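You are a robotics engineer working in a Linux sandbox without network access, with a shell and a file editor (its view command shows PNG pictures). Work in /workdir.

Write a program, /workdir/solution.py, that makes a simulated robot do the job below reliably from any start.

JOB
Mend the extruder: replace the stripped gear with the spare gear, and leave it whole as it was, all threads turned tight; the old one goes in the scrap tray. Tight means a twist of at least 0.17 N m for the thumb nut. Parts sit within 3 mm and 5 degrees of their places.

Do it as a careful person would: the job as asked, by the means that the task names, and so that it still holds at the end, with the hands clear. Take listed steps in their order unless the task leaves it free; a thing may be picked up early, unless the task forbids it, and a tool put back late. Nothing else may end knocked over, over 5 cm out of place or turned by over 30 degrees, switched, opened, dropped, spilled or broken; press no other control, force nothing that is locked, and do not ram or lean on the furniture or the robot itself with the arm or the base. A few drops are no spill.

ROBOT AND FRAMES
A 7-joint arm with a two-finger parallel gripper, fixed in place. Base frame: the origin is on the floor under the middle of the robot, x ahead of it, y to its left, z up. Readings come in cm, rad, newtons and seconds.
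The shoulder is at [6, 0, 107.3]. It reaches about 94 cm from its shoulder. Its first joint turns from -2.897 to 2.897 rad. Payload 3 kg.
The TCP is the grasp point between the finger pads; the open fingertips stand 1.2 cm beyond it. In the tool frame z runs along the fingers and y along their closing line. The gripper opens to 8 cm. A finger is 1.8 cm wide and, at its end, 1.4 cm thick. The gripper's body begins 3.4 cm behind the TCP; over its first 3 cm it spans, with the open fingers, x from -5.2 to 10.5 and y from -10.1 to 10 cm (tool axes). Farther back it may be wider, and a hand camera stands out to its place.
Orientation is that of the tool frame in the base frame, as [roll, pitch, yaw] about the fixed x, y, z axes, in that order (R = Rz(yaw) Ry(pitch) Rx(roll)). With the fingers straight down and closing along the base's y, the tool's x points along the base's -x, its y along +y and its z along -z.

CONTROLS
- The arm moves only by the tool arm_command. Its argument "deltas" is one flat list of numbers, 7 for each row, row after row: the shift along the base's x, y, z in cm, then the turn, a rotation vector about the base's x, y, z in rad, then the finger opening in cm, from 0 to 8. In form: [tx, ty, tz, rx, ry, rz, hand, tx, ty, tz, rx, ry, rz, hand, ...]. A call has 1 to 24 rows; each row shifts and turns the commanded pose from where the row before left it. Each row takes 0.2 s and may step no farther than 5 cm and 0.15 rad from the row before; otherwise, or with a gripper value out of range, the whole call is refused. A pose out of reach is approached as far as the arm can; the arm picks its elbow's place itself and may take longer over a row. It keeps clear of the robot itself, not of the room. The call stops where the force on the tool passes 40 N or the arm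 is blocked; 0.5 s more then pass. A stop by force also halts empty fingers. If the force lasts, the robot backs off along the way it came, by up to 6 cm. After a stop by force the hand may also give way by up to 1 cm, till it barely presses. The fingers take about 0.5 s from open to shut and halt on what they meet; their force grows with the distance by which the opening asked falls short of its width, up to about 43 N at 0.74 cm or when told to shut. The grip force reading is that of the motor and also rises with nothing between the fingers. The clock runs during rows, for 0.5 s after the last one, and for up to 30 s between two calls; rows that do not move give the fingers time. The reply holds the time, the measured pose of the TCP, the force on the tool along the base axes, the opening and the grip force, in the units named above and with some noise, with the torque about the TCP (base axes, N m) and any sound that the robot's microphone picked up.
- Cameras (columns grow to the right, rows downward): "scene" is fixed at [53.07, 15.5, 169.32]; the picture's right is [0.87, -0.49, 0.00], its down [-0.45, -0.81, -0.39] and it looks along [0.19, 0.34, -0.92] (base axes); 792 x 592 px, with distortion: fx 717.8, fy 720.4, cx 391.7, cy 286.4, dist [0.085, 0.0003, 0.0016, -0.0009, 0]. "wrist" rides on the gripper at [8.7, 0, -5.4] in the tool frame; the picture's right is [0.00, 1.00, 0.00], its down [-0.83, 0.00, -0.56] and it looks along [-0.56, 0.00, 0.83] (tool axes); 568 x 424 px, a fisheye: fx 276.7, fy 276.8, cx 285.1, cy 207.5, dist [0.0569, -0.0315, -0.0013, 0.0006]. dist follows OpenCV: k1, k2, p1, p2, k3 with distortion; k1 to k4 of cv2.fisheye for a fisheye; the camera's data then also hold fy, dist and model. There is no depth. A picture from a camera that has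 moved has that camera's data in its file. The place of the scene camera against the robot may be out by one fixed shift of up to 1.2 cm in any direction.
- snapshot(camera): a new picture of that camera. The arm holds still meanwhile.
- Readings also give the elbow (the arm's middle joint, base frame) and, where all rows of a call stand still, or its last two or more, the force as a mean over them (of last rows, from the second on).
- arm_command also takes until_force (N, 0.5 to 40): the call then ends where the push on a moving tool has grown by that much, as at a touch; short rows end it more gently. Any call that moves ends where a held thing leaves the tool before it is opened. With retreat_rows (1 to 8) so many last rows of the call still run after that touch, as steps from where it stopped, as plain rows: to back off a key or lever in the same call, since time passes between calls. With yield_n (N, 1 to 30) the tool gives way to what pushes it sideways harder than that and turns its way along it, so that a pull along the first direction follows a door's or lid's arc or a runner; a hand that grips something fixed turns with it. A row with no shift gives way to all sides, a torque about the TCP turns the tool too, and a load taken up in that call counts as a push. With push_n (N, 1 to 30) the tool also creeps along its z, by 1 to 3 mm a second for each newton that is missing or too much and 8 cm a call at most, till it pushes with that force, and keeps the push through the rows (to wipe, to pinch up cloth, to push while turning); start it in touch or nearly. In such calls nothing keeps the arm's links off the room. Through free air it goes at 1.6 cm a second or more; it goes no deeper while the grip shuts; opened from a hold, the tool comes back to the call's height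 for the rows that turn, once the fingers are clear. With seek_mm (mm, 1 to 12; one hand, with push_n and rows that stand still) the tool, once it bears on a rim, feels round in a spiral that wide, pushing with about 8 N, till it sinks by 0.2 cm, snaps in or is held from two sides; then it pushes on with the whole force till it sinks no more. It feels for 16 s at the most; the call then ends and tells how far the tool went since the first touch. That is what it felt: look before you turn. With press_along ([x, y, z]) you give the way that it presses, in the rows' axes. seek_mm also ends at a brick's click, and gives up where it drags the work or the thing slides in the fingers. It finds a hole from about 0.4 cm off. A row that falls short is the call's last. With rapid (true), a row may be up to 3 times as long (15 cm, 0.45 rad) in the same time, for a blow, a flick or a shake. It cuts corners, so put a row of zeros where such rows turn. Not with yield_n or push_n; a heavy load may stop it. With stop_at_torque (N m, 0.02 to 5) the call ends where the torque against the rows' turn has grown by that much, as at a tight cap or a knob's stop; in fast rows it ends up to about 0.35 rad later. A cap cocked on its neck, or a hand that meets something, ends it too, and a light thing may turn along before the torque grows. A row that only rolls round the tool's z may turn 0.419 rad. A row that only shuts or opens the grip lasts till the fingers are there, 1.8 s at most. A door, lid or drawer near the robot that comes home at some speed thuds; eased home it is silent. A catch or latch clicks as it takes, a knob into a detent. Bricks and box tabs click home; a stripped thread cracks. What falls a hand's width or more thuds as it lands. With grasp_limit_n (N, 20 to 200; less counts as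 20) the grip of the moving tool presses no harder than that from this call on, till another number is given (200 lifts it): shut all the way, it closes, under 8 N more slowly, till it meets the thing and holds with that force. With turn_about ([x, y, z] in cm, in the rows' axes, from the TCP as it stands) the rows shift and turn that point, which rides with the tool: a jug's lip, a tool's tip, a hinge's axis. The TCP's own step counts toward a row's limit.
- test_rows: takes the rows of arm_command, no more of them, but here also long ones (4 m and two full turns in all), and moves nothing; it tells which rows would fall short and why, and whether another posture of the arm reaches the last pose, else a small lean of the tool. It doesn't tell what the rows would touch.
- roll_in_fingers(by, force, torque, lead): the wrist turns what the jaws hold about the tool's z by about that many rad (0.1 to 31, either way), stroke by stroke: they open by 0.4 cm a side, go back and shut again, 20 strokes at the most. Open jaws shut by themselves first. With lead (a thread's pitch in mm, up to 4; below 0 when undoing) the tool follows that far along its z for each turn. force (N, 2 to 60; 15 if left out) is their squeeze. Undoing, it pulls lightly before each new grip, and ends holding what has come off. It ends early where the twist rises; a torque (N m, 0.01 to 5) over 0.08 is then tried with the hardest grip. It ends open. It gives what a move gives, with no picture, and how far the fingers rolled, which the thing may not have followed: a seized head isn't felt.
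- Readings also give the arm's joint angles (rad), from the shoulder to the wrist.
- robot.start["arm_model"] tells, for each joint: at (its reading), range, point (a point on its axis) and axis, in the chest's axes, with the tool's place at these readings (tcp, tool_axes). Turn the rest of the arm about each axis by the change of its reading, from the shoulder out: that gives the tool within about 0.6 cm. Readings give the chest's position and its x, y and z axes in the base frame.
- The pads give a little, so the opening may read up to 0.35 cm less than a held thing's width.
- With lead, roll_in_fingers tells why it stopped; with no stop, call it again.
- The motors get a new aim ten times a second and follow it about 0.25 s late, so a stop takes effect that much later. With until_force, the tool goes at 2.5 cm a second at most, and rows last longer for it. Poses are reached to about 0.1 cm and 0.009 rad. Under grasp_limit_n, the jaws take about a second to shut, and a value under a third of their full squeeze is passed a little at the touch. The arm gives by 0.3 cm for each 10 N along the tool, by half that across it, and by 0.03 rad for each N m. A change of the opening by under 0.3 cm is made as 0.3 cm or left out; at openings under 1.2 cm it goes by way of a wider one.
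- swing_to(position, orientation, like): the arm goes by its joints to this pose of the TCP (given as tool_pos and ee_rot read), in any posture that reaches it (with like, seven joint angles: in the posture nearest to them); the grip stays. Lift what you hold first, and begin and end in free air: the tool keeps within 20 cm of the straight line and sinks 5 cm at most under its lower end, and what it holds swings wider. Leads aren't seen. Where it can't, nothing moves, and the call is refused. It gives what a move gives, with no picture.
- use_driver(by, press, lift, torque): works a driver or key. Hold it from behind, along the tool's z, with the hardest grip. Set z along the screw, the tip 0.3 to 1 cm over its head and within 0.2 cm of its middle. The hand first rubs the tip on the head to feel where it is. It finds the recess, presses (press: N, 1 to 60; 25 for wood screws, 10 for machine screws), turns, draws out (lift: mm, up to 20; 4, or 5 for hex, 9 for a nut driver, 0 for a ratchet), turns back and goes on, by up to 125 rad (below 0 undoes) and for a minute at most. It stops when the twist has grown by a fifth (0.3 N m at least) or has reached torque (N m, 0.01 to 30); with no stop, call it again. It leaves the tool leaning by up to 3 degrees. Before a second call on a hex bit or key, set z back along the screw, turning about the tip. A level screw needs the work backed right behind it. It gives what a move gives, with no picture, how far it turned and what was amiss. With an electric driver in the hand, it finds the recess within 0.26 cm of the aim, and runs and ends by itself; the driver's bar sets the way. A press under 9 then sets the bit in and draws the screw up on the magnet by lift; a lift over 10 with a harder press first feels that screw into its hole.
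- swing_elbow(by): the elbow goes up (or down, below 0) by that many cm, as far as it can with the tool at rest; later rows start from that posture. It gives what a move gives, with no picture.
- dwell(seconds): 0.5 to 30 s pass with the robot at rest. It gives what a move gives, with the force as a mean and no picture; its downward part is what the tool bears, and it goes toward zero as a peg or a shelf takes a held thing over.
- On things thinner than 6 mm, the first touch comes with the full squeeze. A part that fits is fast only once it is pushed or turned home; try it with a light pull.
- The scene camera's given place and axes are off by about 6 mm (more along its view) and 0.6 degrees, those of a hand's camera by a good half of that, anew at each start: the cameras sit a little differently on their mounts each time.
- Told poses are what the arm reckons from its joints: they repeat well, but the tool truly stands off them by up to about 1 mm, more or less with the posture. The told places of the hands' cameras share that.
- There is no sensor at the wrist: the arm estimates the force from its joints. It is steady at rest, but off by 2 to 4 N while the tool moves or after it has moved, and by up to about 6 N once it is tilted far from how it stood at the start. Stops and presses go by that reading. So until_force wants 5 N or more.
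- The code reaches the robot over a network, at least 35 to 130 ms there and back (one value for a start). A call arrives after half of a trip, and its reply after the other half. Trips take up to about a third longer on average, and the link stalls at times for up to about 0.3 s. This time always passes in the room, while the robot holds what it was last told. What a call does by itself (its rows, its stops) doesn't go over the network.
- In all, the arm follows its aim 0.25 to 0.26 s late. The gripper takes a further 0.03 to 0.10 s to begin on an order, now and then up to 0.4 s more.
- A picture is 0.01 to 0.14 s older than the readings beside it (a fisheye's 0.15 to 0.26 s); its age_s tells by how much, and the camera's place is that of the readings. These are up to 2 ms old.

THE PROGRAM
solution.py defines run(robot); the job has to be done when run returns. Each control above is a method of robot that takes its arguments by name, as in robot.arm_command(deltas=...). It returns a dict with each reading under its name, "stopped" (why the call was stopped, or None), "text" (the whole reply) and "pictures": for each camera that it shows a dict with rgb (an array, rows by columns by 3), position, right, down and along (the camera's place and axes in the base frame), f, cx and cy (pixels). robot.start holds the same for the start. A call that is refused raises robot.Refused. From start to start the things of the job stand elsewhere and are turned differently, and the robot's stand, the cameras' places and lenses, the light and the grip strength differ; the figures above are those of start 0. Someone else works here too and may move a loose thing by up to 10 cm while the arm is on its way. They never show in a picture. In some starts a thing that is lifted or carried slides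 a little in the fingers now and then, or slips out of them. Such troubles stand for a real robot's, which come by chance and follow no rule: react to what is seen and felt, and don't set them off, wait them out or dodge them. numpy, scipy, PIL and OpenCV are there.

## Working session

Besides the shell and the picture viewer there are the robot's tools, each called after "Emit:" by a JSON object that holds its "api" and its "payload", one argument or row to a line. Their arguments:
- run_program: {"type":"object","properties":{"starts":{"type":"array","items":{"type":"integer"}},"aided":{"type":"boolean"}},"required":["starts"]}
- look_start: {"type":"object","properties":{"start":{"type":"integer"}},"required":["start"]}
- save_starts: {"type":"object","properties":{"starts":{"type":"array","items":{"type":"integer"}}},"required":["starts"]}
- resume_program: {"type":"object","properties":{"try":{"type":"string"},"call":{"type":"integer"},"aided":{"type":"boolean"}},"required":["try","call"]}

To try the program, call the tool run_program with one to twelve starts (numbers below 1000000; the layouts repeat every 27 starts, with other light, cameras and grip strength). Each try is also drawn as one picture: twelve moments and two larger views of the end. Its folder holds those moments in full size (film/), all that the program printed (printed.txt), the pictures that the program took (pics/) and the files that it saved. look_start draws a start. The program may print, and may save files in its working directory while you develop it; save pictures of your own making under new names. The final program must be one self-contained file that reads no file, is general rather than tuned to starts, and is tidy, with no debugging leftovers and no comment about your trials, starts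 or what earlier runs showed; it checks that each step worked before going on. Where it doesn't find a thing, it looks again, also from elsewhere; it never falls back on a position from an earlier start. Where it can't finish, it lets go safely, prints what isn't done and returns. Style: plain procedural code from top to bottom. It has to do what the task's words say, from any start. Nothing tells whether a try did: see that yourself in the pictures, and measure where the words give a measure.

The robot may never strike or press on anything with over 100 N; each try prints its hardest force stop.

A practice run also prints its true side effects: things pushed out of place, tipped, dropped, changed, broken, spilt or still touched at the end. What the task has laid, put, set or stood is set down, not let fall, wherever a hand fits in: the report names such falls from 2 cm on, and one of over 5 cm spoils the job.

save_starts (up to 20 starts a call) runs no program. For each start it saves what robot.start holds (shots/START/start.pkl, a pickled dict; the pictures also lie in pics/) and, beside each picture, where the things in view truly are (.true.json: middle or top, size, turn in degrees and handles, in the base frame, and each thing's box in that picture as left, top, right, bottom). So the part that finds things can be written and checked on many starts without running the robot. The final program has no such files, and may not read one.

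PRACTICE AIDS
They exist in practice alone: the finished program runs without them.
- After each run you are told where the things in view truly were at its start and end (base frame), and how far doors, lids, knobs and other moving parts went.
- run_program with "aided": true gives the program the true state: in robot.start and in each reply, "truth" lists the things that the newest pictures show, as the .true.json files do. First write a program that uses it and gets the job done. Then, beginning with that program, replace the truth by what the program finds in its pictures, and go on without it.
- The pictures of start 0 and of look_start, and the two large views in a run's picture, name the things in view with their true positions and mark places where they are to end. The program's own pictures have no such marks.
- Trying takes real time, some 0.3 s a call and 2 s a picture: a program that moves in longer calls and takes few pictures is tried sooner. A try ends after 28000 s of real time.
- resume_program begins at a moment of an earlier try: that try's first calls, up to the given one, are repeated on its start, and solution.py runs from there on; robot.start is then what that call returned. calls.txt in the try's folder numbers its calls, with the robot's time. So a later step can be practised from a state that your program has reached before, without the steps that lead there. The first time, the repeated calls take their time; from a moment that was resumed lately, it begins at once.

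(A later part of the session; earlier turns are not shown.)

```bash
cd /workdir && awk '$1>=400 && $1<=840' runs/037_start512/trace.txt | cut -c1-170 | grep -v "snapshot" | head -230
```

```text
401 760s sight spacer OK z 91 share 0.79 [80.79 20.92 76.    4.97] err [-0.01  0.02] yaw 0.0 tilt 0.0
406 768s sight spacer OK z 83 share 0.75 [80.78 20.9  76.    4.97] err [-0.02  0.01] yaw 0.0 tilt 0.0
413 778s done pick_up spacer  [80.79 20.89 77.4 ] 
420 793s sight stand OK z 91 share 0.69 [63.44 50.55 76.    5.86] err [-0.06  0.03] yaw -0.4 tilt 0.0
426 804s touch put_on:spacer/thread_on/feel_to goal 84.30 [62.63 50.93 85.03] [-0.9, 0.9, 0.0]
426 804s done thread_on spacer 0.0 [62.63 50.93 85.03] 
429 807s onseat spacer 1 0 share 0.58 TRUE [62.7, 50.9, 84.3] foot 83.6 tilt 0
429 807s done put_on spacer  [62.66 50.98 91.  ] 
433 813s sight cover OK z 91 share 0.82 [46.44 55.55 76.    8.63] err [-0.02 -0.07] yaw -0.3 tilt 0.0
438 823s sight cover OK z 83 share 0.82 [46.5  55.57 76.    8.64] err [0.09 0.05] yaw -0.2 tilt 0.0
445 834s done pick_up cover  [46.51 55.61 77.32] 
453 848s sight stand FAILED z 91 share 0.35 [63.44 50.55 76.    5.86] err [-0.06  0.03] yaw -0.4 tilt 0.0
459 859s sight stand OK z 91 share 0.61 [63.41 50.57 76.    5.86] err [-0.02 -0.03] yaw -0.5 tilt 0.0
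465 869s sight stand FAILED z 91 share 0.33 [63.41 50.57 76.    5.86] err [-0.02  0.03] yaw -0.5 tilt 0.0
471 879s sight stand OK z 91 share 0.62 [63.38 50.52 76.    5.86] err [-0.06 -0.05] yaw -0.4 tilt 0.0
477 890s sight stand FAILED z 91 share 0.33 [63.38 50.52 76.    5.86] err [-0.02  0.08] yaw -0.4 tilt 0.0
483 900s sight stand OK z 91 share 0.61 [63.42 50.56 76.    5.86] err [-0.01 -0.05] yaw -0.4 tilt 0.0
489 910s sight stand FAILED z 91 share 0.33 [63.42 50.56 76.    5.86] err [-0.04  0.03] yaw -0.4 tilt 0.0
495 921s sight stand OK z 91 share 0.62 [63.42 50.53 76.    5.86] err [-0.03 -0.07] yaw -0.5 tilt 0.0
501 931s sight stand FAILED z 91 share 0.32 [63.42 50.53 76.    5.86] err [-0.05  0.05] yaw -0.5 tilt 0.0
507 942s sight stand OK z 91 share 0.62 [63.41 50.53 76.    5.86] err [-0.03 -0.06] yaw -0.4 tilt 0.0
513 952s sight stand FAILED z 91 share 0.33 [63.41 50.53 76.    5.86] err [-0.04  0.06] yaw -0.4 tilt 0.0
519 962s sight stand OK z 91 share 0.62 [63.39 50.54 76.    5.86] err [-0.04 -0.04] yaw -0.4 tilt 0.0
519 962s >> Trying again: the extruder does not stay in its place.
526 973s sight stand FAILED z 91 share 0.33 [63.39 50.54 76.    5.86] err [-0.02  0.06] yaw -0.4 tilt 0.0
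532 984s sight stand OK z 91 share 0.63 [63.41 50.56 76.    5.86] err [-0.02 -0.04] yaw -0.4 tilt 0.0
538 994s sight stand FAILED z 91 share 0.32 [63.41 50.56 76.    5.86] err [-0.03  0.03] yaw -0.4 tilt 0.0
544 1004s sight stand OK z 91 share 0.61 [63.41 50.55 76.    5.86] err [-0.02 -0.05] yaw -0.4 tilt 0.0
550 1015s sight stand FAILED z 91 share 0.30 [63.41 50.55 76.    5.86] err [-0.03  0.04] yaw -0.4 tilt 0.0
556 1025s sight stand OK z 91 share 0.63 [63.42 50.58 76.    5.86] err [-0.   -0.03] yaw -0.4 tilt 0.0
562 1035s sight stand FAILED z 91 share 0.33 [63.42 50.58 76.    5.86] err [-0.03  0.01] yaw -0.4 tilt 0.0
568 1046s sight stand OK z 91 share 0.62 [63.4  50.53 76.    5.86] err [-0.05 -0.05] yaw -0.4 tilt 0.0
574 1056s sight stand FAILED z 91 share 0.33 [63.4  50.53 76.    5.86] err [-0.03  0.07] yaw -0.4 tilt 0.0
580 1066s sight stand OK z 91 share 0.63 [63.42 50.51 76.    5.86] err [-0.04 -0.08] yaw -0.4 tilt 0.0
586 1077s sight stand FAILED z 91 share 0.32 [63.42 50.51 76.    5.86] err [-0.06  0.07] yaw -0.4 tilt 0.0
592 1087s sight stand OK z 91 share 0.62 [63.4  50.54 76.    5.86] err [-0.04 -0.04] yaw -0.4 tilt 0.0
592 1087s >> Trying again: the extruder does not stay in its place.
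599 1098s sight stand FAILED z 91 share 0.33 [63.4  50.54 76.    5.86] err [-0.02  0.06] yaw -0.4 tilt 0.0
605 1108s sight stand OK z 91 share 0.62 [63.42 50.55 76.    5.86] err [-0.01 -0.05] yaw -0.4 tilt 0.0
611 1119s sight stand FAILED z 91 share 0.33 [63.42 50.55 76.    5.86] err [-0.04  0.03] yaw -0.4 tilt 0.0
617 1129s sight stand OK z 91 share 0.63 [63.41 50.53 76.    5.86] err [-0.04 -0.06] yaw -0.4 tilt 0.0
623 1140s sight stand FAILED z 91 share 0.33 [63.41 50.53 76.    5.86] err [-0.04  0.06] yaw -0.4 tilt 0.0
629 1150s sight stand OK z 91 share 0.63 [63.4  50.51 76.    5.86] err [-0.06 -0.06] yaw -0.4 tilt 0.0
635 1160s sight stand FAILED z 91 share 0.33 [63.4  50.51 76.    5.86] err [-0.03  0.08] yaw -0.4 tilt 0.0
641 1171s sight stand OK z 91 share 0.63 [63.41 50.56 76.    5.86] err [-0.02 -0.04] yaw -0.4 tilt 0.0
647 1181s sight stand OK z 91 share 0.34 [63.46 50.56 76.    5.86] err [-0.07  0.02] yaw -0.5 tilt 0.0
653 1191s touch put_on:cover/thread_on/feel_to goal 85.75 [63.41 50.64 86.86] [-0.5, -0.3, -0.1]
657 1196s touch put_on:cover/thread_on/feel_to goal 85.75 [63.39 50.62 86.84] [0.8, 0.3, -0.4]
661 1200s touch put_on:cover/thread_on/feel_to goal 85.75 [63.49 50.58 86.88] [-0.4, -1.3, 0.9]
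665 1205s touch put_on:cover/thread_on/feel_to goal 85.75 [63.4  50.57 86.87] [-0.1, -1.1, -0.2]
669 1209s touch put_on:cover/thread_on/feel_to goal 85.75 [63.51 50.7  86.87] [0.5, -1.0, 0.5]
673 1214s touch put_on:cover/thread_on/feel_to goal 85.75 [63.36 50.6  86.81] [0.9, 0.8, -0.1]
677 1218s touch put_on:cover/thread_on/feel_to goal 85.75 [63.59 50.53 86.91] [0.2, 1.2, -0.9]
678 1219s done thread_on cover  [63.58 50.53 87.21] 
679 1221s parking cover (array([72.5, 35.6, 77.4]), '1.31 lean 0.00')
686 1236s touch put_on:cover/park:cover/feel_for_table/feel_to goal 77.26 [72.51 35.54 78.33] [0.9, 1.2, -0.1]
689 1238s sight cover OK z 84 share 0.45 [72.32 35.13 76.   -1.84] err [ 2.72 -0.02] yaw -0.1 tilt 0.0
689 1238s done park cover  [72.36 35.56 84.31] 
689 1238s >> Trying again: the cover has to be gripped anew.
695 1248s sight cover OK z 91 share 0.46 [72.04 34.25 76.   -1.83] err [1.2  1.34] yaw -0.1 tilt 0.0
700 1256s sight cover OK z 83 share 0.48 [71.99 33.84 76.   -1.84] err [ 1.4  -0.03] yaw -0.1 tilt 0.0
707 1267s done pick_up cover  [71.93 33.86 77.27] 
715 1280s sight stand FAILED z 91 share 0.28 [63.46 50.56 76.    5.86] err [-0.07  0.02] yaw -0.5 tilt 0.0
721 1290s sight stand OK z 91 share 0.63 [63.4  50.54 76.    5.86] err [-0.04 -0.05] yaw -0.4 tilt 0.0
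727 1300s sight stand FAILED z 91 share 0.28 [63.4  50.54 76.    5.86] err [-0.03  0.06] yaw -0.4 tilt 0.0
733 1311s sight stand OK z 91 share 0.62 [63.4  50.54 76.    5.86] err [-0.04 -0.05] yaw -0.4 tilt 0.0
739 1321s sight stand FAILED z 91 share 0.30 [63.4  50.54 76.    5.86] err [-0.03  0.05] yaw -0.4 tilt 0.0
745 1332s sight stand OK z 91 share 0.63 [63.41 50.56 76.    5.86] err [-0.02 -0.04] yaw -0.4 tilt 0.0
751 1342s sight stand FAILED z 91 share 0.28 [63.41 50.56 76.    5.86] err [-0.03  0.03] yaw -0.4 tilt 0.0
757 1353s sight stand OK z 91 share 0.63 [63.4  50.55 76.    5.86] err [-0.03 -0.04] yaw -0.4 tilt 0.0
763 1363s sight stand OK z 91 share 0.36 [63.43 50.56 76.    5.86] err [-0.04  0.02] yaw -0.5 tilt 0.0
769 1372s touch put_on:cover/thread_on/feel_to goal 85.75 [63.43 50.55 87.71] [0.9, -1.7, 1.8]
773 1377s touch put_on:cover/thread_on/feel_to goal 85.75 [63.37 50.62 87.7 ] [2.2, -1.6, 1.4]
777 1382s touch put_on:cover/thread_on/feel_to goal 85.75 [63.49 50.59 87.72] [1.1, -0.2, -0.2]
781 1386s touch put_on:cover/thread_on/feel_to goal 85.75 [63.39 50.48 87.7 ] [0.6, -1.0, 1.3]
785 1390s touch put_on:cover/thread_on/feel_to goal 85.75 [63.38 50.6  87.72] [1.5, -0.5, 0.2]
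789 1395s touch put_on:cover/thread_on/feel_to goal 85.75 [63.33 50.52 87.71] [6.2, 0.2, -1.2]
793 1400s touch put_on:cover/thread_on/feel_to goal 85.75 [63.62 50.59 87.71] [0.2, -0.1, -0.1]
794 1400s done thread_on cover  [63.65 50.52 88.07] 
795 1402s parking cover (array([72.4, 35.6, 77.4]), '1.31 lean 0.00')
802 1417s touch put_on:cover/park:cover/feel_for_table/feel_to goal 77.26 [72.47 35.57 77.64] [-0.2, -2.2, 0.0]
805 1420s sight cover OK z 84 share 0.49 [72.37 35.09 76.   -1.84] err [ 0.93 -0.02] yaw -0.2 tilt 0.0
805 1420s done park cover  [72.5  35.57 83.64] 
805 1420s >> Trying again: the cover has to be gripped anew.
811 1429s sight cover OK z 91 share 0.89 [72.09 34.17 76.   -1.83] err [-0.02 -0.02] yaw -0.1 tilt 0.0
816 1438s sight cover OK z 83 share 0.88 [72.11 34.16 76.   -1.84] err [-0.04 -0.02] yaw -0.2 tilt 0.0
823 1449s done pick_up cover  [72.09 34.16 77.31] 
824 1449s !! put_on:cover/over_seat/travel/cross/rise/move/go stopped in row 2: the held thing left the tool; the commanded pose is now the measured one {}
824 1450s >> Trying again: the cover slipped from the fingers.
836 1472s fallen? cover [73.3 33.8 76.8  1.3] -> [73.3 33.8 76.4] tilt 180 share 0.88 TRUE [73.3, 33.9, 76.4] foot 76.0 tilt 0
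840 1486s sight cover OK z 91 share 0.87 [73.28 33.86 76.   -1.87] err [-0.04 -0.03] yaw -0.0 tilt 0.0
840 1486s ready? cover True
840 1486s done retrieve cover  [70.67 32.53 90.99] 
```

```bash
cd /workdir && cat src/a_head.py src/e_bench.py
```

```text
"""Mend the extruder: take it apart, scrap the stripped gear, build it up again with the spare.

Lengths are in cm, angles in rad, places in the robot's base frame. A pose is (x, y, z, yaw).
A heading is the direction in which the hand camera faces while the fingers point down.
"""
import cv2
import numpy as np
from scipy import ndimage
from scipy.spatial.transform import Rotation

TABLE = 76.0
SHOULDER = np.array([6.0, 0.0])
PLATE = 5.6                    # top of the stand's yellow plate over the table
TRAY_FLOOR = 0.4
CARRY = 91.0                   # at this height of the TCP a held part clears the extruder
LOW_CARRY = 82.0               # and at this one the tray and the parts on the table
UP = np.array([0.0, 0.0, 1.0])

state = {}


class Trouble(Exception):
    """The job cannot go on."""


class Mishap(Exception):
    """A step went wrong and has to be done again."""


def unit(angle):
    return np.array([np.cos(angle), np.sin(angle)])


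def wrap(angle, period=2 * np.pi):
    return (angle + period / 2) % period - period / 2


def turned(points, angle):
    c, s = np.cos(angle), np.sin(angle)
    return np.asarray(points, float) @ np.array([[c, s], [-s, c]])


def bearing_of(xy):
    xy = np.asarray(xy)
    return np.arctan2(xy[..., 1] - SHOULDER[1], xy[..., 0] - SHOULDER[0])


def radius_of(xy):
    return np.linalg.norm(np.asarray(xy)[..., :2] - SHOULDER, axis=-1)


def polar(radius, bearing, z):
    return np.array([*(SHOULDER + radius * unit(bearing)), z])


# ---------------------------------------------------------------- the bench

CELL = 0.5                     # of the bench's maps


def find_table_edge(views, centre):
    """The table's front edge as (normal, distance), or None.

    The floor is wooden as well, but only on the table do the views agree about the grain.
    """
    grid = make_grid(centre, 45, 0.25)
    grains, weights = [], []
    for view in views:
        tint, seen = plan_view(view, view["tint"] * np.float32([4, 4, 1]), grid, TABLE)
        wood = plan_view(view, likeness(view, "wood"), grid, TABLE)[0] > 0.1
        weights.append(cv2.erode(seen * wood, np.ones((5, 5)))[..., None])
        grains.append(smoothed(tint, weights[-1], 1.5) - smoothed(tint, weights[-1], 8))
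    grains, weights = np.array(grains), np.array(weights)
    count = weights.sum(0)
    squares = ((grains - (grains * weights).sum(0) / np.maximum(count, 1)) ** 2 * weights).sum(0)
    known = count[..., 0] >= 2
    discord = np.log(np.clip((squares / np.maximum(count - 1, 1)).sum(-1)[known], 1e-4, 5e-3))
    best = (0.0, None)
    for angle in bearing_of(centre) + np.radians(np.arange(-85, 85, 0.5)):
        depth = grid[known] @ unit(angle)
        slot = ((depth - depth.min()) / 0.25).astype(int)
        before = np.cumsum(np.bincount(slot))
        excess = np.cumsum(np.bincount(slot, discord - discord.mean()))
        split = excess / np.sqrt(before * (len(slot) - before) + 1) / discord.std()
        if split.max() > best[0]:
            best = (split.max(), (unit(angle), depth.min() + 0.25 * split.argmax()))
    return best[1] if best[0] > 0.4 else None


def inland(points):
    """How far behind the table's edge each place lies."""
    return points[..., :2] @ state["edge"][0] - state["edge"][1]


def carve_heights(views, grid):
    """How high things may stand at each place: all is empty through which some view sees wood."""
    woods = [cv2.morphologyEx((likeness(view, "wood") > 0.4) * view["usable"], cv2.MORPH_OPEN, np.ones((6, 6)))
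             for view in views]
    standing = np.ones(grid.shape[:2], bool)
    heights = np.zeros(grid.shape[:2])
    for z in np.arange(0.0, 18.0, 1.0):
        standing &= sum(plan_view(view, wood, grid, TABLE + z)[0] for view, wood in zip(views, woods)) == 0
        heights[standing] = z + 1
    return heights


def map_bench(views, centre):
    """Note how high things stand round a place, and how far each place lies from the table's edge."""
    grid = make_grid(centre, 50, CELL)
    heights = carve_heights(views, grid)
    leaning_back = 7 + 2 * CELL * ndimage.distance_transform_edt(heights > 0)
    state.update(grid=grid, heights=np.minimum(heights, leaning_back))
    state["edge"] = find_table_edge(views, centre) or state["edge"]
    for name, pose in state["at"].items():
        clear_map(name, pose)


def cells(points):
    """The column and the row of the bench's maps for each point."""
    steps = np.round((points[..., :2] - state["grid"][0, 0]) / CELL).astype(np.int32)
    return np.clip(steps, 0, len(state["grid"]) - 1)


def heights_of(shape):
    heights = np.zeros_like(state["heights"])
    for outline, _, high, top, _ in sorted(shape, key=lambda prism: prism[2]):
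        cv2.fillPoly(heights, [cells(outline)], TRAY_FLOOR if top == "inside" else high - TABLE)
        cv2.polylines(heights, [cells(outline)], True, high - TABLE)
    return heights


def clear_map(name, pose):
    """Take what the survey made of a thing off the map, as its own shape stands in for that."""
    distance = CELL * ndimage.distance_transform_edt(heights_of(placed(shape_of(name), pose)) == 0)
    state["heights"][distance <= (3.0 if name == "stand" else 1.5)] = 0


def note(name, pose):
    state["at"][name] = np.array(pose)
    clear_map(name, pose)


def free_room(without=None, booked=(), headroom=0.7, tallest=np.inf, eaves=0.0):
    """For each level over the table and each place, the distance sideways to whatever comes near that level.

    Up to the height of the eaves, the space under the stand's plate counts as free.
    """
    def heights_of_all(shapes):
        return np.max([np.minimum(state["heights"], tallest), *map(heights_of, shapes)], axis=0)

    shapes = [placed(shape_of(name), pose) for name, pose in state["at"].items() if name != without] + list(booked)
    upper = heights_of_all(shapes)
    lower = heights_of_all([[prism for prism in shape if prism[1] < TABLE + eaves] for shape in shapes])
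    taken = [(lower if level < eaves else upper) > max(level - headroom, 0) for level in np.arange(0, 16, CELL)]
    distance = ndimage.distance_transform_edt
    return CELL * np.array([distance(~mask) - distance(mask) for mask in taken])


def hand_points(heading, lean, opening):
    """Points on the outside of the hand, from the TCP."""
    fingers = [(x, side * (opening / 2 + y), z) for side in (-1, 1) for x in (-0.9, 0.9)
               for y, z in ((0, 1.2), (0.7, 1.2), (1.4, 1.2), (2.0, 0.35), (2.6, -0.5), (3.3, -1.15), (4.0, -1.8))]
    body = [(x, y, -3.4) for x in (-4.1, -2, 0, 2, 4.1) for y in np.linspace(-10.1, 10.1, 11)]
    stalk = [(x, y, -3.4) for x in (-5.2, 6.3, 8.4, 10.5) for y in (-2.5, 0, 2.5)]
    wrist = [(5 * x, 5 * y, z) for x, y in ((-1, 0), (1, 0), (0, -1), (0, 1)) for z in (-8, -13, -18, -23)]
    return np.array(fingers + body + stalk + wrist) @ tool_axes(heading, lean).T


def lowest_height(lean):
    """How low the TCP can go before some part of the hand meets the table."""
    points = hand_points(0, lean, 0)
    return TABLE + np.max(0.1 + 0.04 * np.hypot(points[:, 0], points[:, 2]) - points[:, 2])


def room_at(room, points):
    columns, rows = np.moveaxis(cells(points), -1, 0)
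    levels = np.floor((points[..., 2] - TABLE) / CELL).astype(int)
    return np.where(levels < 0, -5, room[np.clip(levels, 0, len(room) - 1), rows, columns])


def clearance(room, places, heading, lean, opening):
    """How far the hand stays from everything, with the TCP at each of these places; leaning back, the forearm too."""
    free = room_at(room, places[..., None, :] + hand_points(heading, lean, opening)).min(-1)
    if lean < -0.4:
        wrist = wrist_of(places, heading, lean)
        for part in (0, 0.1, 0.2):
            free = np.minimum(free, room_at(room, wrist + part * ((*SHOULDER, 125) - wrist) - 7.5 * UP) - 5)
    return free


def grip_offset(name, heading, lean):
    """From a part's foot to the TCP that holds it."""
    fingertips = GRIPS[name][0] - 1.2 + 0.9 * abs(np.sin(lean))
    return fingertips * UP - 1.2 * tool_axes(heading, lean)[:, 2]


def outline_of(name):
    points = np.vstack([prism[0] for prism in SHAPES[name]])
    return points[::1 + len(points) // 80]


def carrying_heights(waypoints):
    """For each waypoint, the height of the TCP from which on the hand and an upright part in it stay clear."""
    name, heights = state["held"], np.full(len(waypoints), CARRY)
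    if name and state["fallen"] is None:
        room, outline, levels = free_room(headroom=1.2), outline_of(name), np.arange(LOW_CARRY, CARRY)
        for k, (spot, heading, lean, _) in enumerate(waypoints):
            places = spot * (1, 1, 0) + levels[:, None] * UP
            foot = np.c_[turned(outline, heading), np.zeros(len(outline))] - grip_offset(name, heading, lean)
            free = np.minimum(clearance(room, places, heading, lean, GRIPS[name][1]), room_at(room, places[:, None] + foot).min(1))
            tight = (free < 2) | (overreach(places, heading, lean) > -0.3)
            heights[k] = np.max(levels[tight] + 1, initial=LOW_CARRY)
    return heights


def holds_of(name):
    """The turns of the hand against a part in which it can be held; on a gear, each pad meets two teeth."""
    if name in ("stripped gear", "spare gear"):
        return np.radians([quarter + side for quarter in range(0, 360, 90) for side in (-15, 15)])
    return np.arange(0, 2 * np.pi - 0.01, {"cover": np.pi}.get(name, np.pi / 16))


def seat_heading(name, hold):
    """The heading, along the stand, in which a part so held is turned as it belongs."""
    stand = state["at"]["stand"]
    half_turn = np.pi * (abs(wrist_turn(stand[3], stand)) > np.pi / 2)
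    return stand[3] + half_turn + (wrap(hold - half_turn, TURNS[name][0]) if name in TURNS else 0)


def plan_grip(name):
    """The place, heading and lean for taking a part from the table; upright, unless it lies too far for that."""
    pose, room, best = state["at"][name], free_room(name), (0.4, None)
    for lean in (0.0, -0.3, 0.25, -0.45, -0.6):
        for hold in holds_of(name):
            heading = pose[3] + hold
            place = pose[:3] + grip_offset(name, heading, lean)
            seatable = lean or abs(wrist_turn(seat_heading(name, hold), seat_of(name))) < 2.7
            if within_reach(place, heading, lean) and seatable:
                free = min(clearance(room, place, heading, lean, GRIPS[name][2]), 2.5)
                score = free + 1 - 0.1 * abs(wrap(heading - state["heading"]))
                if free > 0.4 and score > best[0]:
                    best = (score, (place, heading, lean))
        if best[1]:
            return best[1]
    return None


def risk_at(room, points):
    """How much each place lies near other things or near the table's edge."""
    columns, rows = np.moveaxis(cells(points), -1, 0)
    return np.clip(1 - room[0, rows, columns] / 2.5, 0, 1) + np.clip(1 - inland(points) / 5, 0, 2)


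def risk_of_ways(room, begin, ends):
    points = begin + np.linspace(0, 1, 16)[:, None, None] * (ends - begin)
    return risk_at(room, points).mean(0) * np.linalg.norm(ends - begin, axis=1)


def turning_place(end, heading, lean):
    """A place over bare table by way of which the hand goes to another, and where it has the reach and the room to turn."""
    room, begin = free_room(), state["aim"][:2]
    spots = make_grid((begin + end) / 2, 22, 1.0).reshape(-1, 2)
    spots = spots[radius_of(spots) > 42]
    turning = [(state["heading"], state["lean"])] + [waypoint[1:3] for waypoint in line(None, heading, lean, turn=0.3)]
    short = np.max([overreach(np.c_[spots, np.full(len(spots), CARRY)], *way) + 0.4 + abs(way[1]) for way in turning], axis=0)
    costs = sum(risk_of_ways(room, place, spots) + 0.25 * np.linalg.norm(spots - place, axis=1) for place in (begin, end))
    costs -= 0.4 * np.minimum(room_at(room, np.c_[spots, np.full(len(spots), LOW_CARRY - 1)]), 11)
    return spots[np.argmin(costs + 6 * risk_at(room, spots) + 1000 * np.maximum(short, 0))]


def best_parking(name, booked, thrifty, slack, lean=0.0, shift=0.0, berth=0.0):
    """The place and heading for setting a part down on bare table, or None.

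    It is near the stand and far from the edge and from other things; to be thrifty, it is at the end of the reach.
    The slack is how much of the usual margins to other things, to the edge and to the reach may be used up.
    The shift is how far the part's middle is ahead of the fingers; the berth, the room that it needs to tumble.
    A cover that is held aslant is set down so that it can be gripped either way round.
    """
    room, seat, best = free_room(booked=booked), seat_of(name), (-np.inf, None)
    spots = make_grid(seat, 40, 1.0).reshape(-1, 2)
    costs = 0.5 * np.linalg.norm(spots - seat[:2], axis=1) + 1.2 * risk_of_ways(room, seat[:2], spots)
    outline = outline_of(name) + (shift, 0)
    for heading in np.arange(0, 2 * np.pi, np.pi / 12):
        places = np.c_[spots, np.full(len(spots), TABLE)] + grip_offset(name, heading, lean)
        places[:, 2] = np.maximum(places[:, 2], lowest_height(lean))
        near = within_reach(places, heading, lean) & (radius_of(places) < 78.5 + slack + 1.2 * np.sin(lean))
        grips = {(heading, lean), (heading, 0.0)}
        if name == "cover" and lean:
            grips.add((heading + np.pi, 0.0))
            near &= abs(wrist_turn(heading + np.pi, places)) < 2.4
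        places = places[near]
        rim = places[:, None, :2] + turned(outline, heading)
        columns, rows = np.moveaxis(cells(rim), -1, 0)
        for_hand = [clearance(room, places, *grip, GRIPS[name][2]) for grip in grips]
        free = np.min([room[0, rows, columns].min(-1), *for_hand], axis=0)
        depth = inland((rim + places[:, None, :2]) / 2).min(-1)
        score = (6 * np.minimum(free, 2.5) + 1.5 * np.minimum(depth, 9) - 1.5 * abs(wrist_turn(heading, places))
                 + 2 * np.clip([room_at(room, places * (1, 1, 0) + (TABLE + 4) * UP), depth], 0, berth).sum(0)
                 - costs[near] - 2 * np.maximum(radius_of(places) - 75, 0))
        if thrifty:
            score = 0.1 * score + radius_of(rim).mean(-1) - 2 * free
        score[(free < 1.0 - 0.4 * slack) | (depth < -0.8 * slack)] = -np.inf
        if len(score) and score.max() > best[0]:
            best = (score.max(), (places[score.argmax()], heading))
    return best[1]


def plan_parking(name, *manner):
    """Where to set the held part down, so that there is room for the spare's grip and for the parts yet to come off."""
    fingers = [mark(slab(0.9, 4.6, 0.1), 0.1, "fingers")]
    spare = "spare gear" in state["at"] and plan_grip("spare gear")
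    by_size = ("cover", "drive gear", "spare gear", "stripped gear", "first nut", "second nut", "bearing", "spacer")
    to_come = state["fitted"].keys() - {"stripped gear"} if "stripped gear" in state["fitted"] else set()
    for thrifty, slack, others in ((False, 0, to_come), (True, 0, to_come), (False, 1, to_come), (True, 1, to_come),
                                   (True, 1, to_come & {"cover", "drive gear"}), (True, 1, ())):
        booked, plans = [placed(fingers, (*spare[0][:2], TABLE, spare[1]))] if spare and others else [], {}
        for part in by_size:
            if part == name or part in others:
                plans[part] = best_parking(part, booked, thrifty, slack, *(manner if part == name else ()))
                if plans[part] is None:
                    break
                booked.append(placed(SHAPES[part] + fingers, (*plans[part][0][:2], TABLE, plans[part][1])))
        else:
            return plans[name]
    return None


def plan_scrapping():
    """The place and heading for letting the stripped gear go in the tray, as low as the hand fits in."""
    tray, room, best = state["at"]["tray"], free_room("tray"), (-np.inf, None)
    spots = tray[:2] + turned(make_grid((0, 0), 0.8, 0.8).reshape(-1, 2), tray[3])
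    for gap in (0.0, 0.5, 1.0):
        places = np.c_[spots, np.full(len(spots), TABLE + TRAY_FLOOR + GRIPS["stripped gear"][0] + gap)]
        for heading in tray[3] + np.arange(0, 2 * np.pi, np.pi / 12):
            score = (np.minimum(clearance(room, places, heading, 0.0, 3.0), 2.5) - 1.2 * gap
                     - 0.4 * np.linalg.norm(spots - tray[:2], axis=1) - 0.1 * abs(wrap(heading - state["heading"])))
            score[~within_reach(places, heading, 0.0)] = -np.inf
            if score.max() > best[0]:
                best = (score.max(), (places[score.argmax()], heading))
    return best[1]
```

```bash
cd /workdir && cat src/f_finding.py src/g_handling.py
```

```text
# ---------------------------------------------------------------- finding things

def survey(bearing):
    """Five pictures of the bench round a bearing."""
    rise()
    views = []
    for side, radius, lean in ((0.36, 62, -0.35), (0, 48, -0.2), (-0.36, 62, -0.35), (-0.13, 68, -0.4), (0.13, 68, -0.4)):
        move(polar(radius, bearing + side, 106), bearing + side, lean, rest=3)
        views.append(look())
    return views


def look_round(centre):
    """Four pictures of a place, from all sides."""
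    rise()
    views = []
    for turn in (-1.5, -0.1, 1.4, 2.9):
        place = centre[:2] - 2 * unit(bearing_of(centre) + turn)
        radius = np.clip(radius_of(place), 42, 77.5 - 4.5 * np.cos(turn))
        move(polar(radius, bearing_of(place), 92), bearing_of(centre) + turn, -0.2, 8.0, rest=3)
        views.append(look())
    straighten()
    return views


def calibrate(stand):
    """Look at the stand from five sides, and find its pose together with the error of the camera's mount."""
    bearing, shape, views = bearing_of(stand), shape_of("stand"), []
    for turn, lean, z, back in ((0, -0.2, 96, 1), (-1.25, 0, 92, 1), (0, 0, 92, 0), (1.25, 0, 92, 1), (1.25, -0.2, 96, 2)):
        move(polar(min(radius_of(stand) - back, 77 + 15 * lean), bearing, z), bearing + turn, lean, rest=3)
        views.append(look())
    stand = best_pose(views[::4], "stand", poses_round(stand, 1.8, 0.6), 5)
    both_ways = [fit_pose(views[1:4], "stand", stand + (0, 0, 0, turn), (8, 5))[0] for turn in (0, np.pi)]
    values = [*best_pose(views, "stand", both_ways, 3.5), 0, 0, 0, 0, 0, 0]
    for blurs in ((5, 5, 3.5, 3.5, 2, 2), (3.5, 2, 2, 1.2, 1.2)):
        values, shares = fit(views, shape, lambda view, values: seen_from(view, frame(values[:4]), values[4:]),
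                             values, [1, 1, 0, 0.1, 0.3, 0.3, 0.6, 0.006, 0.006, 0.006], blurs)
    if shares.min() < 0.4:
        return []
    state["at"]["stand"], state["mount"] = values[:4], values[4:]
    return views


def get_to_know_bench():
    """Find the stand, calibrate the hand camera on it, and map what is round it."""
    scene = make_view(state["robot"].start["pictures"]["scene"])
    bearings = [bearing_of(pose) for pose, _ in spot([scene], *PATCHES["stand"], SHOULDER, 100)[:1]]
    bearings += [0.8, 0.1, 1.5, -0.6, -1.3]
    for _ in range(8):
        bearing = bearings.pop(0) if bearings else 0.4
        unfold(bearing)
        views = survey(bearing)
        for stand, score in spot(views, *PATCHES["stand"], polar(68, bearing, TABLE), 35)[:1]:
            if score > 0.25 and abs(wrap(bearing_of(stand) - bearing)) > 0.2:
                bearings.insert(0, bearing_of(stand))
            elif score > 0.25:
                close_views = calibrate(stand)
                if close_views:
                    map_bench(views + close_views, stand)
                if state["edge"]:
                    for name in ("spare gear", "tray"):
                        pick_out(views, name)
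                    return
                bearings.insert(0, bearing_of(stand) + 0.05)
    raise Trouble("the extruder was not found")


def is_another(name, pose):
    """Whether a place is that of some other thing."""
    return any(other != name and np.linalg.norm(pose[:2] - place[:2]) < (4.0 if other == "stand" else 1.2)
               for other, place in state["at"].items())


def pick_out(views, name, tried=()):
    """Take the likeliest place of a thing in a survey for its place, until a close look tells."""
    best = 0.2
    for pose, score in spot(views, *PATCHES[name], state["grid"].mean((0, 1)), 45):
        score -= 0.3 * sum(np.linalg.norm(pose[:2] - place[:2]) < 2 for place in tried)
        if score > best and inland(pose) > -2.5 and radius_of(pose) < 92 and not is_another(name, pose):
            best, state["at"][name] = score, pose


def held_pose(view):
    """Where the held part ought to be when a view is taken."""
    heading = view["hand"][3]
    return np.array([*(view["hand"][:3] - grip_offset(state["held"], heading, state["lean"])), heading - state["hold"]])


def colour_shown(view, name, matrix):
    """How much of a thing's colour a view shows where that is supposed to be."""
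    covered = (paint(view, shape_of(name), seen_from(view, matrix)) > 0) & (view["usable"] > 0)
    return likeness(view, PATCHES[name][0])[covered].sum() / max(covered.sum(), 100)


def sight(view, name):
    """Note where a close view shows a thing, at or near its last place. Returns whether it does."""
    last = state["at"][name]
    view = among_others(view, name, max(prism[2] for prism in placed(shape_of(name), last)))
    period, step = TURNS.get(name, (1, 1))
    for rough in [last] + [pose for pose, _ in spot([view], *PATCHES[name], last, 12)]:
        pose = fit_pose([view], name, rough, (6, 4, 3.5))[0]
        if rough is not last or step < 0.1 or state["fallen"] is not None:
            pose = best_pose([view], name, [pose + (0, 0, 0, turn) for turn in np.arange(0, period, step)], 1.5)
        pose, share = fit_pose([view], name, pose, (2, 2, 1.2, 1.2))
        if share > 0.33 and colour_shown(view, name, frame(pose)) > 0.15 and not is_another(name, pose):
            note(name, pose)
            return True
    return False


def find(name):
    """See a thing from straight above; where it is not at its last place, survey the bench. Returns whether it is seen."""
    tried = []
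    for aside in (0.0, 0.15, -0.3, 0.3, None):
        if name in state["at"]:
            last = state["at"][name]
            travel(polar(np.clip(radius_of(last) - 3, 40, 76), bearing_of(last), CARRY), bearing_of(last), 0.0, None)
            if sight(look(), name):
                return True
            tried.append(last)
        if aside is not None:
            centre = state["grid"].mean((0, 1))
            views = survey(bearing_of(centre) + aside)
            map_bench(views, centre)
            pick_out(views, name, tried)
    if tried:
        state["at"][name] = tried[0]
    return False


def need(name):
    if not find(name):
        raise Trouble(f"the {name} was not found")

# ---------------------------------------------------------------- handling the parts

STROKE = 3.0                   # of the wrist, in turning a nut
THREAD = 0.6                   # how far a nut rises till it is free
LEAD = 0.1 / (2 * np.pi)       # of the nuts' thread, for each rad


def cover_hold():
    """Of the two ways to hold the cover, the one that is easier on the wrist."""
    return wrap(seat_heading("spacer", 0) - state["at"]["stand"][3])


def over_seat(name, hold):
    """Bring the hand over a part's seat, as the hand camera shows that from there."""
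    seen = False
    for _ in range(6):
        place = np.array([*seat_of(name)[:2], CARRY])
        heading = bearing_of(place) + hold if "nut" in name else seat_heading(name, hold)
        if seen and np.linalg.norm(place - state["tcp"]) < 0.6:
            return settle(place, heading, 0.0)
        travel(place, heading, 0.0, None if state["held"] else GRIPS[name][2])
        seen = sight(look(), "stand")
        if not seen:
            need("stand")
    raise Mishap("the extruder does not stay in its place")


def grasp(name, place, widths=None, force=25):
    """From over a part, go down round it and shut the fingers; they have to halt between two widths."""
    least, most = widths or (GRIPS[name][1] - 0.2, GRIPS[name][1] + 0.2)
    heading, lean = state["heading"], state["lean"]
    if feel_way(place):
        raise Mishap(f"the fingers met something on their way to the {name}")
    settle(place, heading, lean)
    set_grip(0, force)
    if not least < state["reading"]["grip_width"] < most:
        raise Mishap(f"the fingers did not get hold of the {name}")
    state["least width"] = least - 0.4


def let_go(name):
    state["held"] = None
    set_grip(GRIPS[name][2])


def nut_stroke(name, angle, turn=0.38, **options):
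    """Turn the gripped nut along its thread. Returns why that was stopped, if it was."""
    begin = state["heading"]
    stopped = follow(line(state["aim"] + angle * LEAD * UP, begin + angle, turn=turn), **options)
    state["raised"][name] = np.clip(state["raised"][name] + LEAD * wrap(state["heading"] - begin), 0, THREAD)
    # A nut that is gripped off its middle pulls the hand aside by twice that much in half a turn.
    state["at"]["stand"][:2] += 0.5 * (state["tcp"] - state["aim"])[:2]
    return stopped


def regrip_nut(name, heading, force):
    opening = GRIPS[name][2] - 0.2
    place = seat_of(name) + (GRIPS[name][0] + state["raised"][name]) * UP
    back = line(place, heading, 0.0, opening, turn=0.38, rest=2)
    stopped = follow(line(opening=opening) + back + [(*back[-1][:3], 0)], grasp_limit_n=force)
    if stopped or abs(state["reading"]["grip_width"] - GRIPS[name][1]) > 0.2:
        raise Mishap(f"the fingers lost the {name}")


def undo_nut(name):
    """Turn the gripped nut, stroke by stroke, until it follows a light pull."""
    first = state["heading"]
    state["loose"].add(name)
    for _ in range(30):
        if nut_stroke(name, STROKE):
            raise Mishap(f"the {name} jammed")
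        threaded, before = state["aim"], state["tcp"][2]
        if state["raised"][name] >= THREAD:
            for pull in (0.45, 1.0):
                move(threaded + pull * UP, step=0.2, rest=2)
                if state["tcp"][2] - before < pull - 0.17:
                    break
            else:
                return
            move(threaded)
        regrip_nut(name, first, 30)
    raise Trouble(f"the {name} does not come off")


def do_up_nut(name):
    """Run the gripped nut down its stud, and turn it until it has twice stood a twist well over that asked.

    The torque reading is noisy, so a stop counts only once the nut has been turned down the whole thread.
    """
    first, firm = state["heading"], 0
    move(state["aim"] - 0.08 * UP)
    for _ in range(40):
        if firm == 0:
            stopped = nut_stroke(name, -STROKE, stop_at_torque=0.25)
        else:
            stopped = nut_stroke(name, -0.8, 0.05, stop_at_torque=0.33)
        if stopped and "torque" not in stopped:
            raise Mishap(f"the {name} jammed")
        firm = firm + 1 if stopped and state["raised"][name] < 0.005 else 0
        if firm == 3:
            return state["loose"].discard(name)
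        regrip_nut(name, first, 200 if firm else 30)
    raise Mishap(f"the {name} does not come tight")


def take_off(name):
    over_seat(name, -STROKE / 2 if "nut" in name else cover_hold() if name == "cover" else holds_of(name)[0])
    grasp(name, seat_of(name) + (GRIPS[name][0] + state["raised"][name]) * UP, force=60 if "nut" in name else 30)
    if "nut" in name:
        undo_nut(name)
    state["hold"] = state["heading"] - state["at"]["stand"][3] - state["fitted"].pop(name)
    state["held"] = name
    if feel_to(CARRY):
        raise Mishap(f"the {name} sticks on its way up")


def lost(name):
    """Count a part as fallen, at its last place."""
    state["fallen"] = state["at"].pop(name)[:3]
    return Mishap(f"the {name} does not stand where the hand can take it")


def pick_up(name):
    """Take a part from the table, once two looks in a row agree about its place."""
    seen, before = find(name), np.zeros(3)
    for _ in range(5):
        plan = seen and plan_grip(name)
        if not plan:
            break
        place, heading, lean = plan
        travel(place + 6 * UP, heading, lean, GRIPS[name][2])
        if np.linalg.norm(place - before) < 0.5:
            grasp(name, place)
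            return state.update(held=name, hold=heading - state["at"].pop(name)[3])
        seen, before = sight(look(), name) or find(name), place
    raise lost(name)


def feel_for_table(z, slack):
    """Lower the held part until it touches, which it has to do within some slack over a height of the TCP."""
    if feel_to(z + slack):
        obstacle = [mark(disc(1.5, state["tcp"][:2]), TABLE + 2, "obstacle")]
        state["heights"] = np.maximum(state["heights"], heights_of(obstacle))
        raise Mishap(f"something lies where the {state['held']} was to be set down")
    feel_to(max(z - 0.8, lowest_height(state["lean"]) - 0.1), 5, 0.13)


def park(name):
    """Set the held part down on bare table."""
    lean = state["lean"] if abs(state["lean"]) > 0.1 else 0.0
    plan = plan_parking(name, lean)
    if plan is None:
        raise Trouble(f"there is no room on the table for the {name}")
    place, heading = plan
    travel(place + 6 * UP, heading, lean, None)
    feel_for_table(place[2], 1.2)
    let_go(name)
    note(name, [*(place - grip_offset(name, heading, lean))[:2], TABLE, heading - state["hold"]])
    move(state["aim"] + 6 * UP, step=2.0, rest=3)
    if not sight(look(), name) and not find(name):
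        raise lost(name)


def scrap(name):
    """Lay the held gear in the tray."""
    need("tray")
    plan = plan_scrapping()
    if plan is None:
        raise Trouble("the tray is out of reach")
    place, heading = plan
    travel(place + 6 * UP, heading, 0.0, None)
    tray = state["at"]["tray"]
    if not sight(look(), "tray") or np.linalg.norm(state["at"]["tray"][:2] - tray[:2]) > 0.5:
        raise Mishap("the tray has moved")
    if feel_to(place[2] + 1.2):
        raise Mishap("the hand does not get down to the tray")
    feel_to(place[2] - 0.3, 5, 0.2)
    let_go(name)
    move(state["aim"] + 6 * UP, step=2.0, rest=3)
    laid = [*place[:2], TABLE + TRAY_FLOOR, heading - state["hold"]]
    pose, share = fit_pose([among_others(look(), name, TABLE + 2.5)], name, laid, (4, 3.5, 2, 2))
    if share < 0.3 or not in_tray(pose):
        state["fallen"] = place
        if locate(name) is None or not in_tray(state["fallen"]):
            raise Mishap(f"the {name} is not in the tray")
    state.update(scrapped=True, fallen=None)


def thread_on(name):
    """From over its seat, feel the held part down its axle or stud, and its teeth into mesh."""
    heading, nut = state["heading"], "nut" in name
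    home = seat_of(name) + (GRIPS[name][0] + THREAD * nut) * UP
    tip = TABLE + (11.0 if nut or name == "cover" else 9.8) + GRIPS[name][0]
    misses = [(0, 0), (0.08, 0), (-0.08, 0), (0, 0.08), (0, -0.08), (0.16, 0), (-0.16, 0)]
    turns = [0, 1, -1, 2, -2, 3, -3]
    pitch = 2 * np.pi / (28 if name == "spare gear" else 32)
    feel_to(tip + 0.4)
    while misses and turns:
        settle(np.array([*(home[:2] + turned(misses[0], heading)), state["aim"][2]]), heading + turns[0] * pitch / 7, 0.0)
        if not feel_to(home[2] - 0.7, 6, 0.25):
            break
        short = state["tcp"][2] - home[2]
        if short < 0.2:
            return turns[0] * pitch / 7
        (turns if "gear" in name and short < 1.3 else misses).pop(0)
        move(np.array([*state["aim"][:2], state["aim"][2] + 0.35]))
    return None


def is_seated(views, name):
    raised = height_on_seat(views, name)
    return raised is not None and raised < 0.5


def put_on(name):
    """Put the held part in its place on the extruder."""
    turn, nut = None, "nut" in name
    if abs(state["lean"]) < 0.1:
        over_seat(name, STROKE / 2 if nut else state["hold"])
        turn = thread_on(name)
    if turn is None:
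        feel_to(CARRY, 12)
        park(name)
        raise Mishap(f"the {name} has to be gripped anew")
    state["fitted"][name], state["raised"][name], state["held"] = turn, THREAD * nut, None
    if nut:
        do_up_nut(name)
    let_go(name)
    move(np.array([*state["aim"][:2], CARRY]), step=2.5, rest=3)
    if not nut and not is_seated([look()], name) and not is_seated(look_round(seat_of(name)), name):
        raise Mishap(f"the {name} does not sit in its place")


def drag_stand(goal):
    """Slide the whole extruder over the table by its cover."""
    if np.linalg.norm(goal[:2] - state["at"]["stand"][:2]) < 0.8:
        return
    over_seat("cover", cover_hold())
    grasp("cover", seat_of("cover") + GRIPS["cover"][0] * UP, force=30)
    move(state["aim"] + (*(goal[:2] - state["at"]["stand"][:2]), 0), step=0.3, rest=2)
    let_go("cover")
    state["at"]["stand"][:2] = goal[:2]
    need("stand")
    if np.linalg.norm(goal[:2] - state["at"]["stand"][:2]) > 0.8:
        raise Mishap("the extruder did not follow the hand")
```

```bash
cd /workdir && cat dev/t28.py; ls runs/037_start512 runs/037_start512/pics | head -40
```

```text
import sys,pickle,numpy as np,cv2
run=sys.argv[1]; calls=[int(c) for c in sys.argv[2:]]
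L=pickle.load(open(f'/workdir/runs/{run}/log.pkl','rb'))
ims=[]
for c in calls:
    while 'pictures' not in L[c][1] or not L[c][1]['pictures']: c-=1
    im=cv2.imdecode(L[c][1]['pictures']['wrist']['rgb'],1)[...,::-1].copy()
    im=(255*(im/255.)**0.6).astype(np.uint8)
    cv2.putText(im,str(c),(5,20),0,0.7,(0,0,255),2); ims.append(im)
while len(ims)%3: ims.append(ims[0]*0)
cv2.imwrite('/tmp/a.jpg',np.vstack([np.hstack(ims[i:i+3]) for i in range(0,len(ims),3)]))
runs/037_start512:
calls.txt
film
film.png
log.pkl
pics
printed.txt
solution.py
trace.txt

runs/037_start512/pics:
000_scene.json
000_scene.png
000_wrist.json
000_wrist.png
007_wrist.json
007_wrist.png
009_wrist.json
009_wrist.png
012_wrist.json
012_wrist.png
014_wrist.json
014_wrist.png
016_wrist.json
016_wrist.png
019_wrist.json
019_wrist.png
021_wrist.json
021_wrist.png
024_wrist.json
024_wrist.png
026_wrist.json
026_wrist.png
028_wrist.json
028_wrist.png
036_wrist.json
036_wrist.png
041_wrist.json
041_wrist.png
046_wrist.json
```

```bash
cd /workdir && export OMP_NUM_THREADS=1 OPENBLAS_NUM_THREADS=1 && python3 dev/t28.py 037_start512 438 453 459 647 689 695 700 715 805 && awk '$1>=438 && $1<=460' runs/037_start512/calls.txt | cut -c1-200; sed -n 1,60p dev/wrap.py
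```

```text
438 823.1 s snapshot
439 824.7 s arm_command
440 825.9 s arm_command
441 827.0 s arm_command
442 830.1 s arm_command
443 831.3 s arm_command
444 832.4 s arm_command
445 833.6 s arm_command
446 835.1 s arm_command
447 836.5 s arm_command
448 841.9 s arm_command
449 842.9 s arm_command
450 845.9 s arm_command
451 847.0 s arm_command
452 848.2 s arm_command
453 848.2 s snapshot
454 851.3 s arm_command
455 854.9 s arm_command
456 856.4 s arm_command
457 857.5 s arm_command
458 858.6 s arm_command
459 858.7 s snapshot
460 861.7 s arm_command

# ======== dev wrapper
import pickle as _pk, time as _time, traceback as _tb, sys as _sys, copy as _copy
LOG = []; _out = []
NM = {'first nut': 'thumb nut', 'second nut': 'thumb nut', 'cover': 'gear cover', 'spacer': 'axle spacer', 'bearing': 'thrust bearing', 'tray': 'scrap tray', 'stand': 'extruder stand'}
def _stack():
    f = _sys._getframe(2); names = []
    while f:
        n = f.f_code.co_name
        if n in globals() and not n.startswith('_') and n not in ('run', 'mend', 'follow', 'bring', 'persist'): names.append(n + (':' + f.f_locals['name'] if isinstance(f.f_locals.get('name'), str) and n in ('take_off', 'pick_up', 'park', 'scrap', 'put_on', 'find') else ''))
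        f = f.f_back
    return '/'.join(names[::-1])
def _say(*a):
    _out.append('%d %.0fs ' % (len(LOG) - 1, state['reading']['time_s']) + ' '.join(str(x) for x in a))
def _snap_state():
    return _copy.deepcopy({k: v for k, v in state.items() if k not in ('robot', 'reading', 'grid', 'heights')})
class Proxy:
    def __init__(s, robot):
        s._r = robot; s.start = robot.start; s.Refused = robot.Refused; LOG.append(('start', robot.start)); s.truth = robot.start.get('truth', [])
    def __getattr__(s, name):
        f = getattr(s._r, name)
        def call(**kw):
            r = f(**kw)
            q = dict(r); q['call'] = (name, kw); q.pop('text', None)
            if name == 'snapshot':
                q['state'] = _snap_state()
                q['pictures'] = {c: dict(p, rgb=cv2.imencode('.png', p['rgb'])[1]) for c, p in r['pictures'].items()}
            for k in ('chest position', 'chest axes'): q.pop(k, None)
            LOG.append((_stack(), q))
            if r.get('truth'): s.truth = r['truth']
            odd = {k: v for k, v in r.items() if k not in _KNOWN and not k.startswith('stopped in')}
            if odd or (r.get('stopped') and 'as was asked' not in r['stopped'] and 'amount asked' not in r['stopped']): _say('!!', LOG[-1][0], r.get('stopped'), odd)
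            return r
        return call
_KNOWN = ['stopped', 'text', 'time_s', 'tool_pos', 'ee_rot', 'ft_force', 'torque', 'grip_width', 'finger_force', 'joint angles', 'elbow', "joints allow a turn about the tool's z of", 'chest position', 'chest axes', 'truth', 'pictures', 'mean force', 'stops so far', 'taken']
def truth(name, near=None):
    T = [t for t in state['robot'].truth if t['name'] == NM.get(name, name) and 'centre' in t]
    if not T: return None
    t = min(T, key=lambda t: 0 if near is None else np.linalg.norm(np.array(t['centre'][:2]) - near[:2]))
    return np.array([*t['centre'][:2], t['foot_top_z'][0], np.radians(t['yaw']), t.get('tilt', 0)])
def _spy(fn, after):
    f = globals()[fn]
    def _w(*a, **k):
        r = f(*a, **k); after(r, *a, **k); return r
    globals()[fn] = _w
_last = {}
def _a_fit(r, views, name, guess, blurs, *a): _last['share'] = r[1]
def _a_sight(r, view, name):
    p = state['at'][name]; t = truth(name, p)
    e = '' if t is None else 'err %s yaw %.1f tilt %s' % (turned(p[:2] - t[:2], -view['hand'][3]).round(2), np.degrees(wrap(p[3] - t[3], TURNS.get(name, (1e-9,))[0])), t[4])
    _say('sight', name, 'OK' if r else 'FAILED', 'z %.0f share %.2f' % (view['hand'][2], _last['share']), p.round(2), e)
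_spy('fit_pose', _a_fit); _spy('sight', _a_sight)
def _tt(name, near):
    T = [t for t in state['robot'].truth if t['name'] == NM.get(name, name) and 'centre' in t]
    if not T: return ''
    t = min(T, key=lambda t: np.linalg.norm(np.array(t['centre'][:2]) - near[:2])); return 'TRUE %s foot %s tilt %s' % (t['centre'], t['foot_top_z'][0], t.get('tilt'))
def _a_share(r, *a): _last['sh'] = r
_spy('share_of', _a_share)
_spy('height_on_seat', lambda r, v, name: _say('onseat', name, len(v), r if r is None else round(r, 2), 'share %.2f' % _last['sh'], _tt(name, seat_of(name))))
_spy('fit_fallen', lambda r, v, name, p: _say('fallen?', name, p.round(1), '->', (r[0] @ (*widest_of(name)[0], 1))[:3].round(1), 'tilt %.0f share %.2f' % (np.degrees(np.arccos(r[0][2, 2])), r[1]), _tt(name, p)))
```

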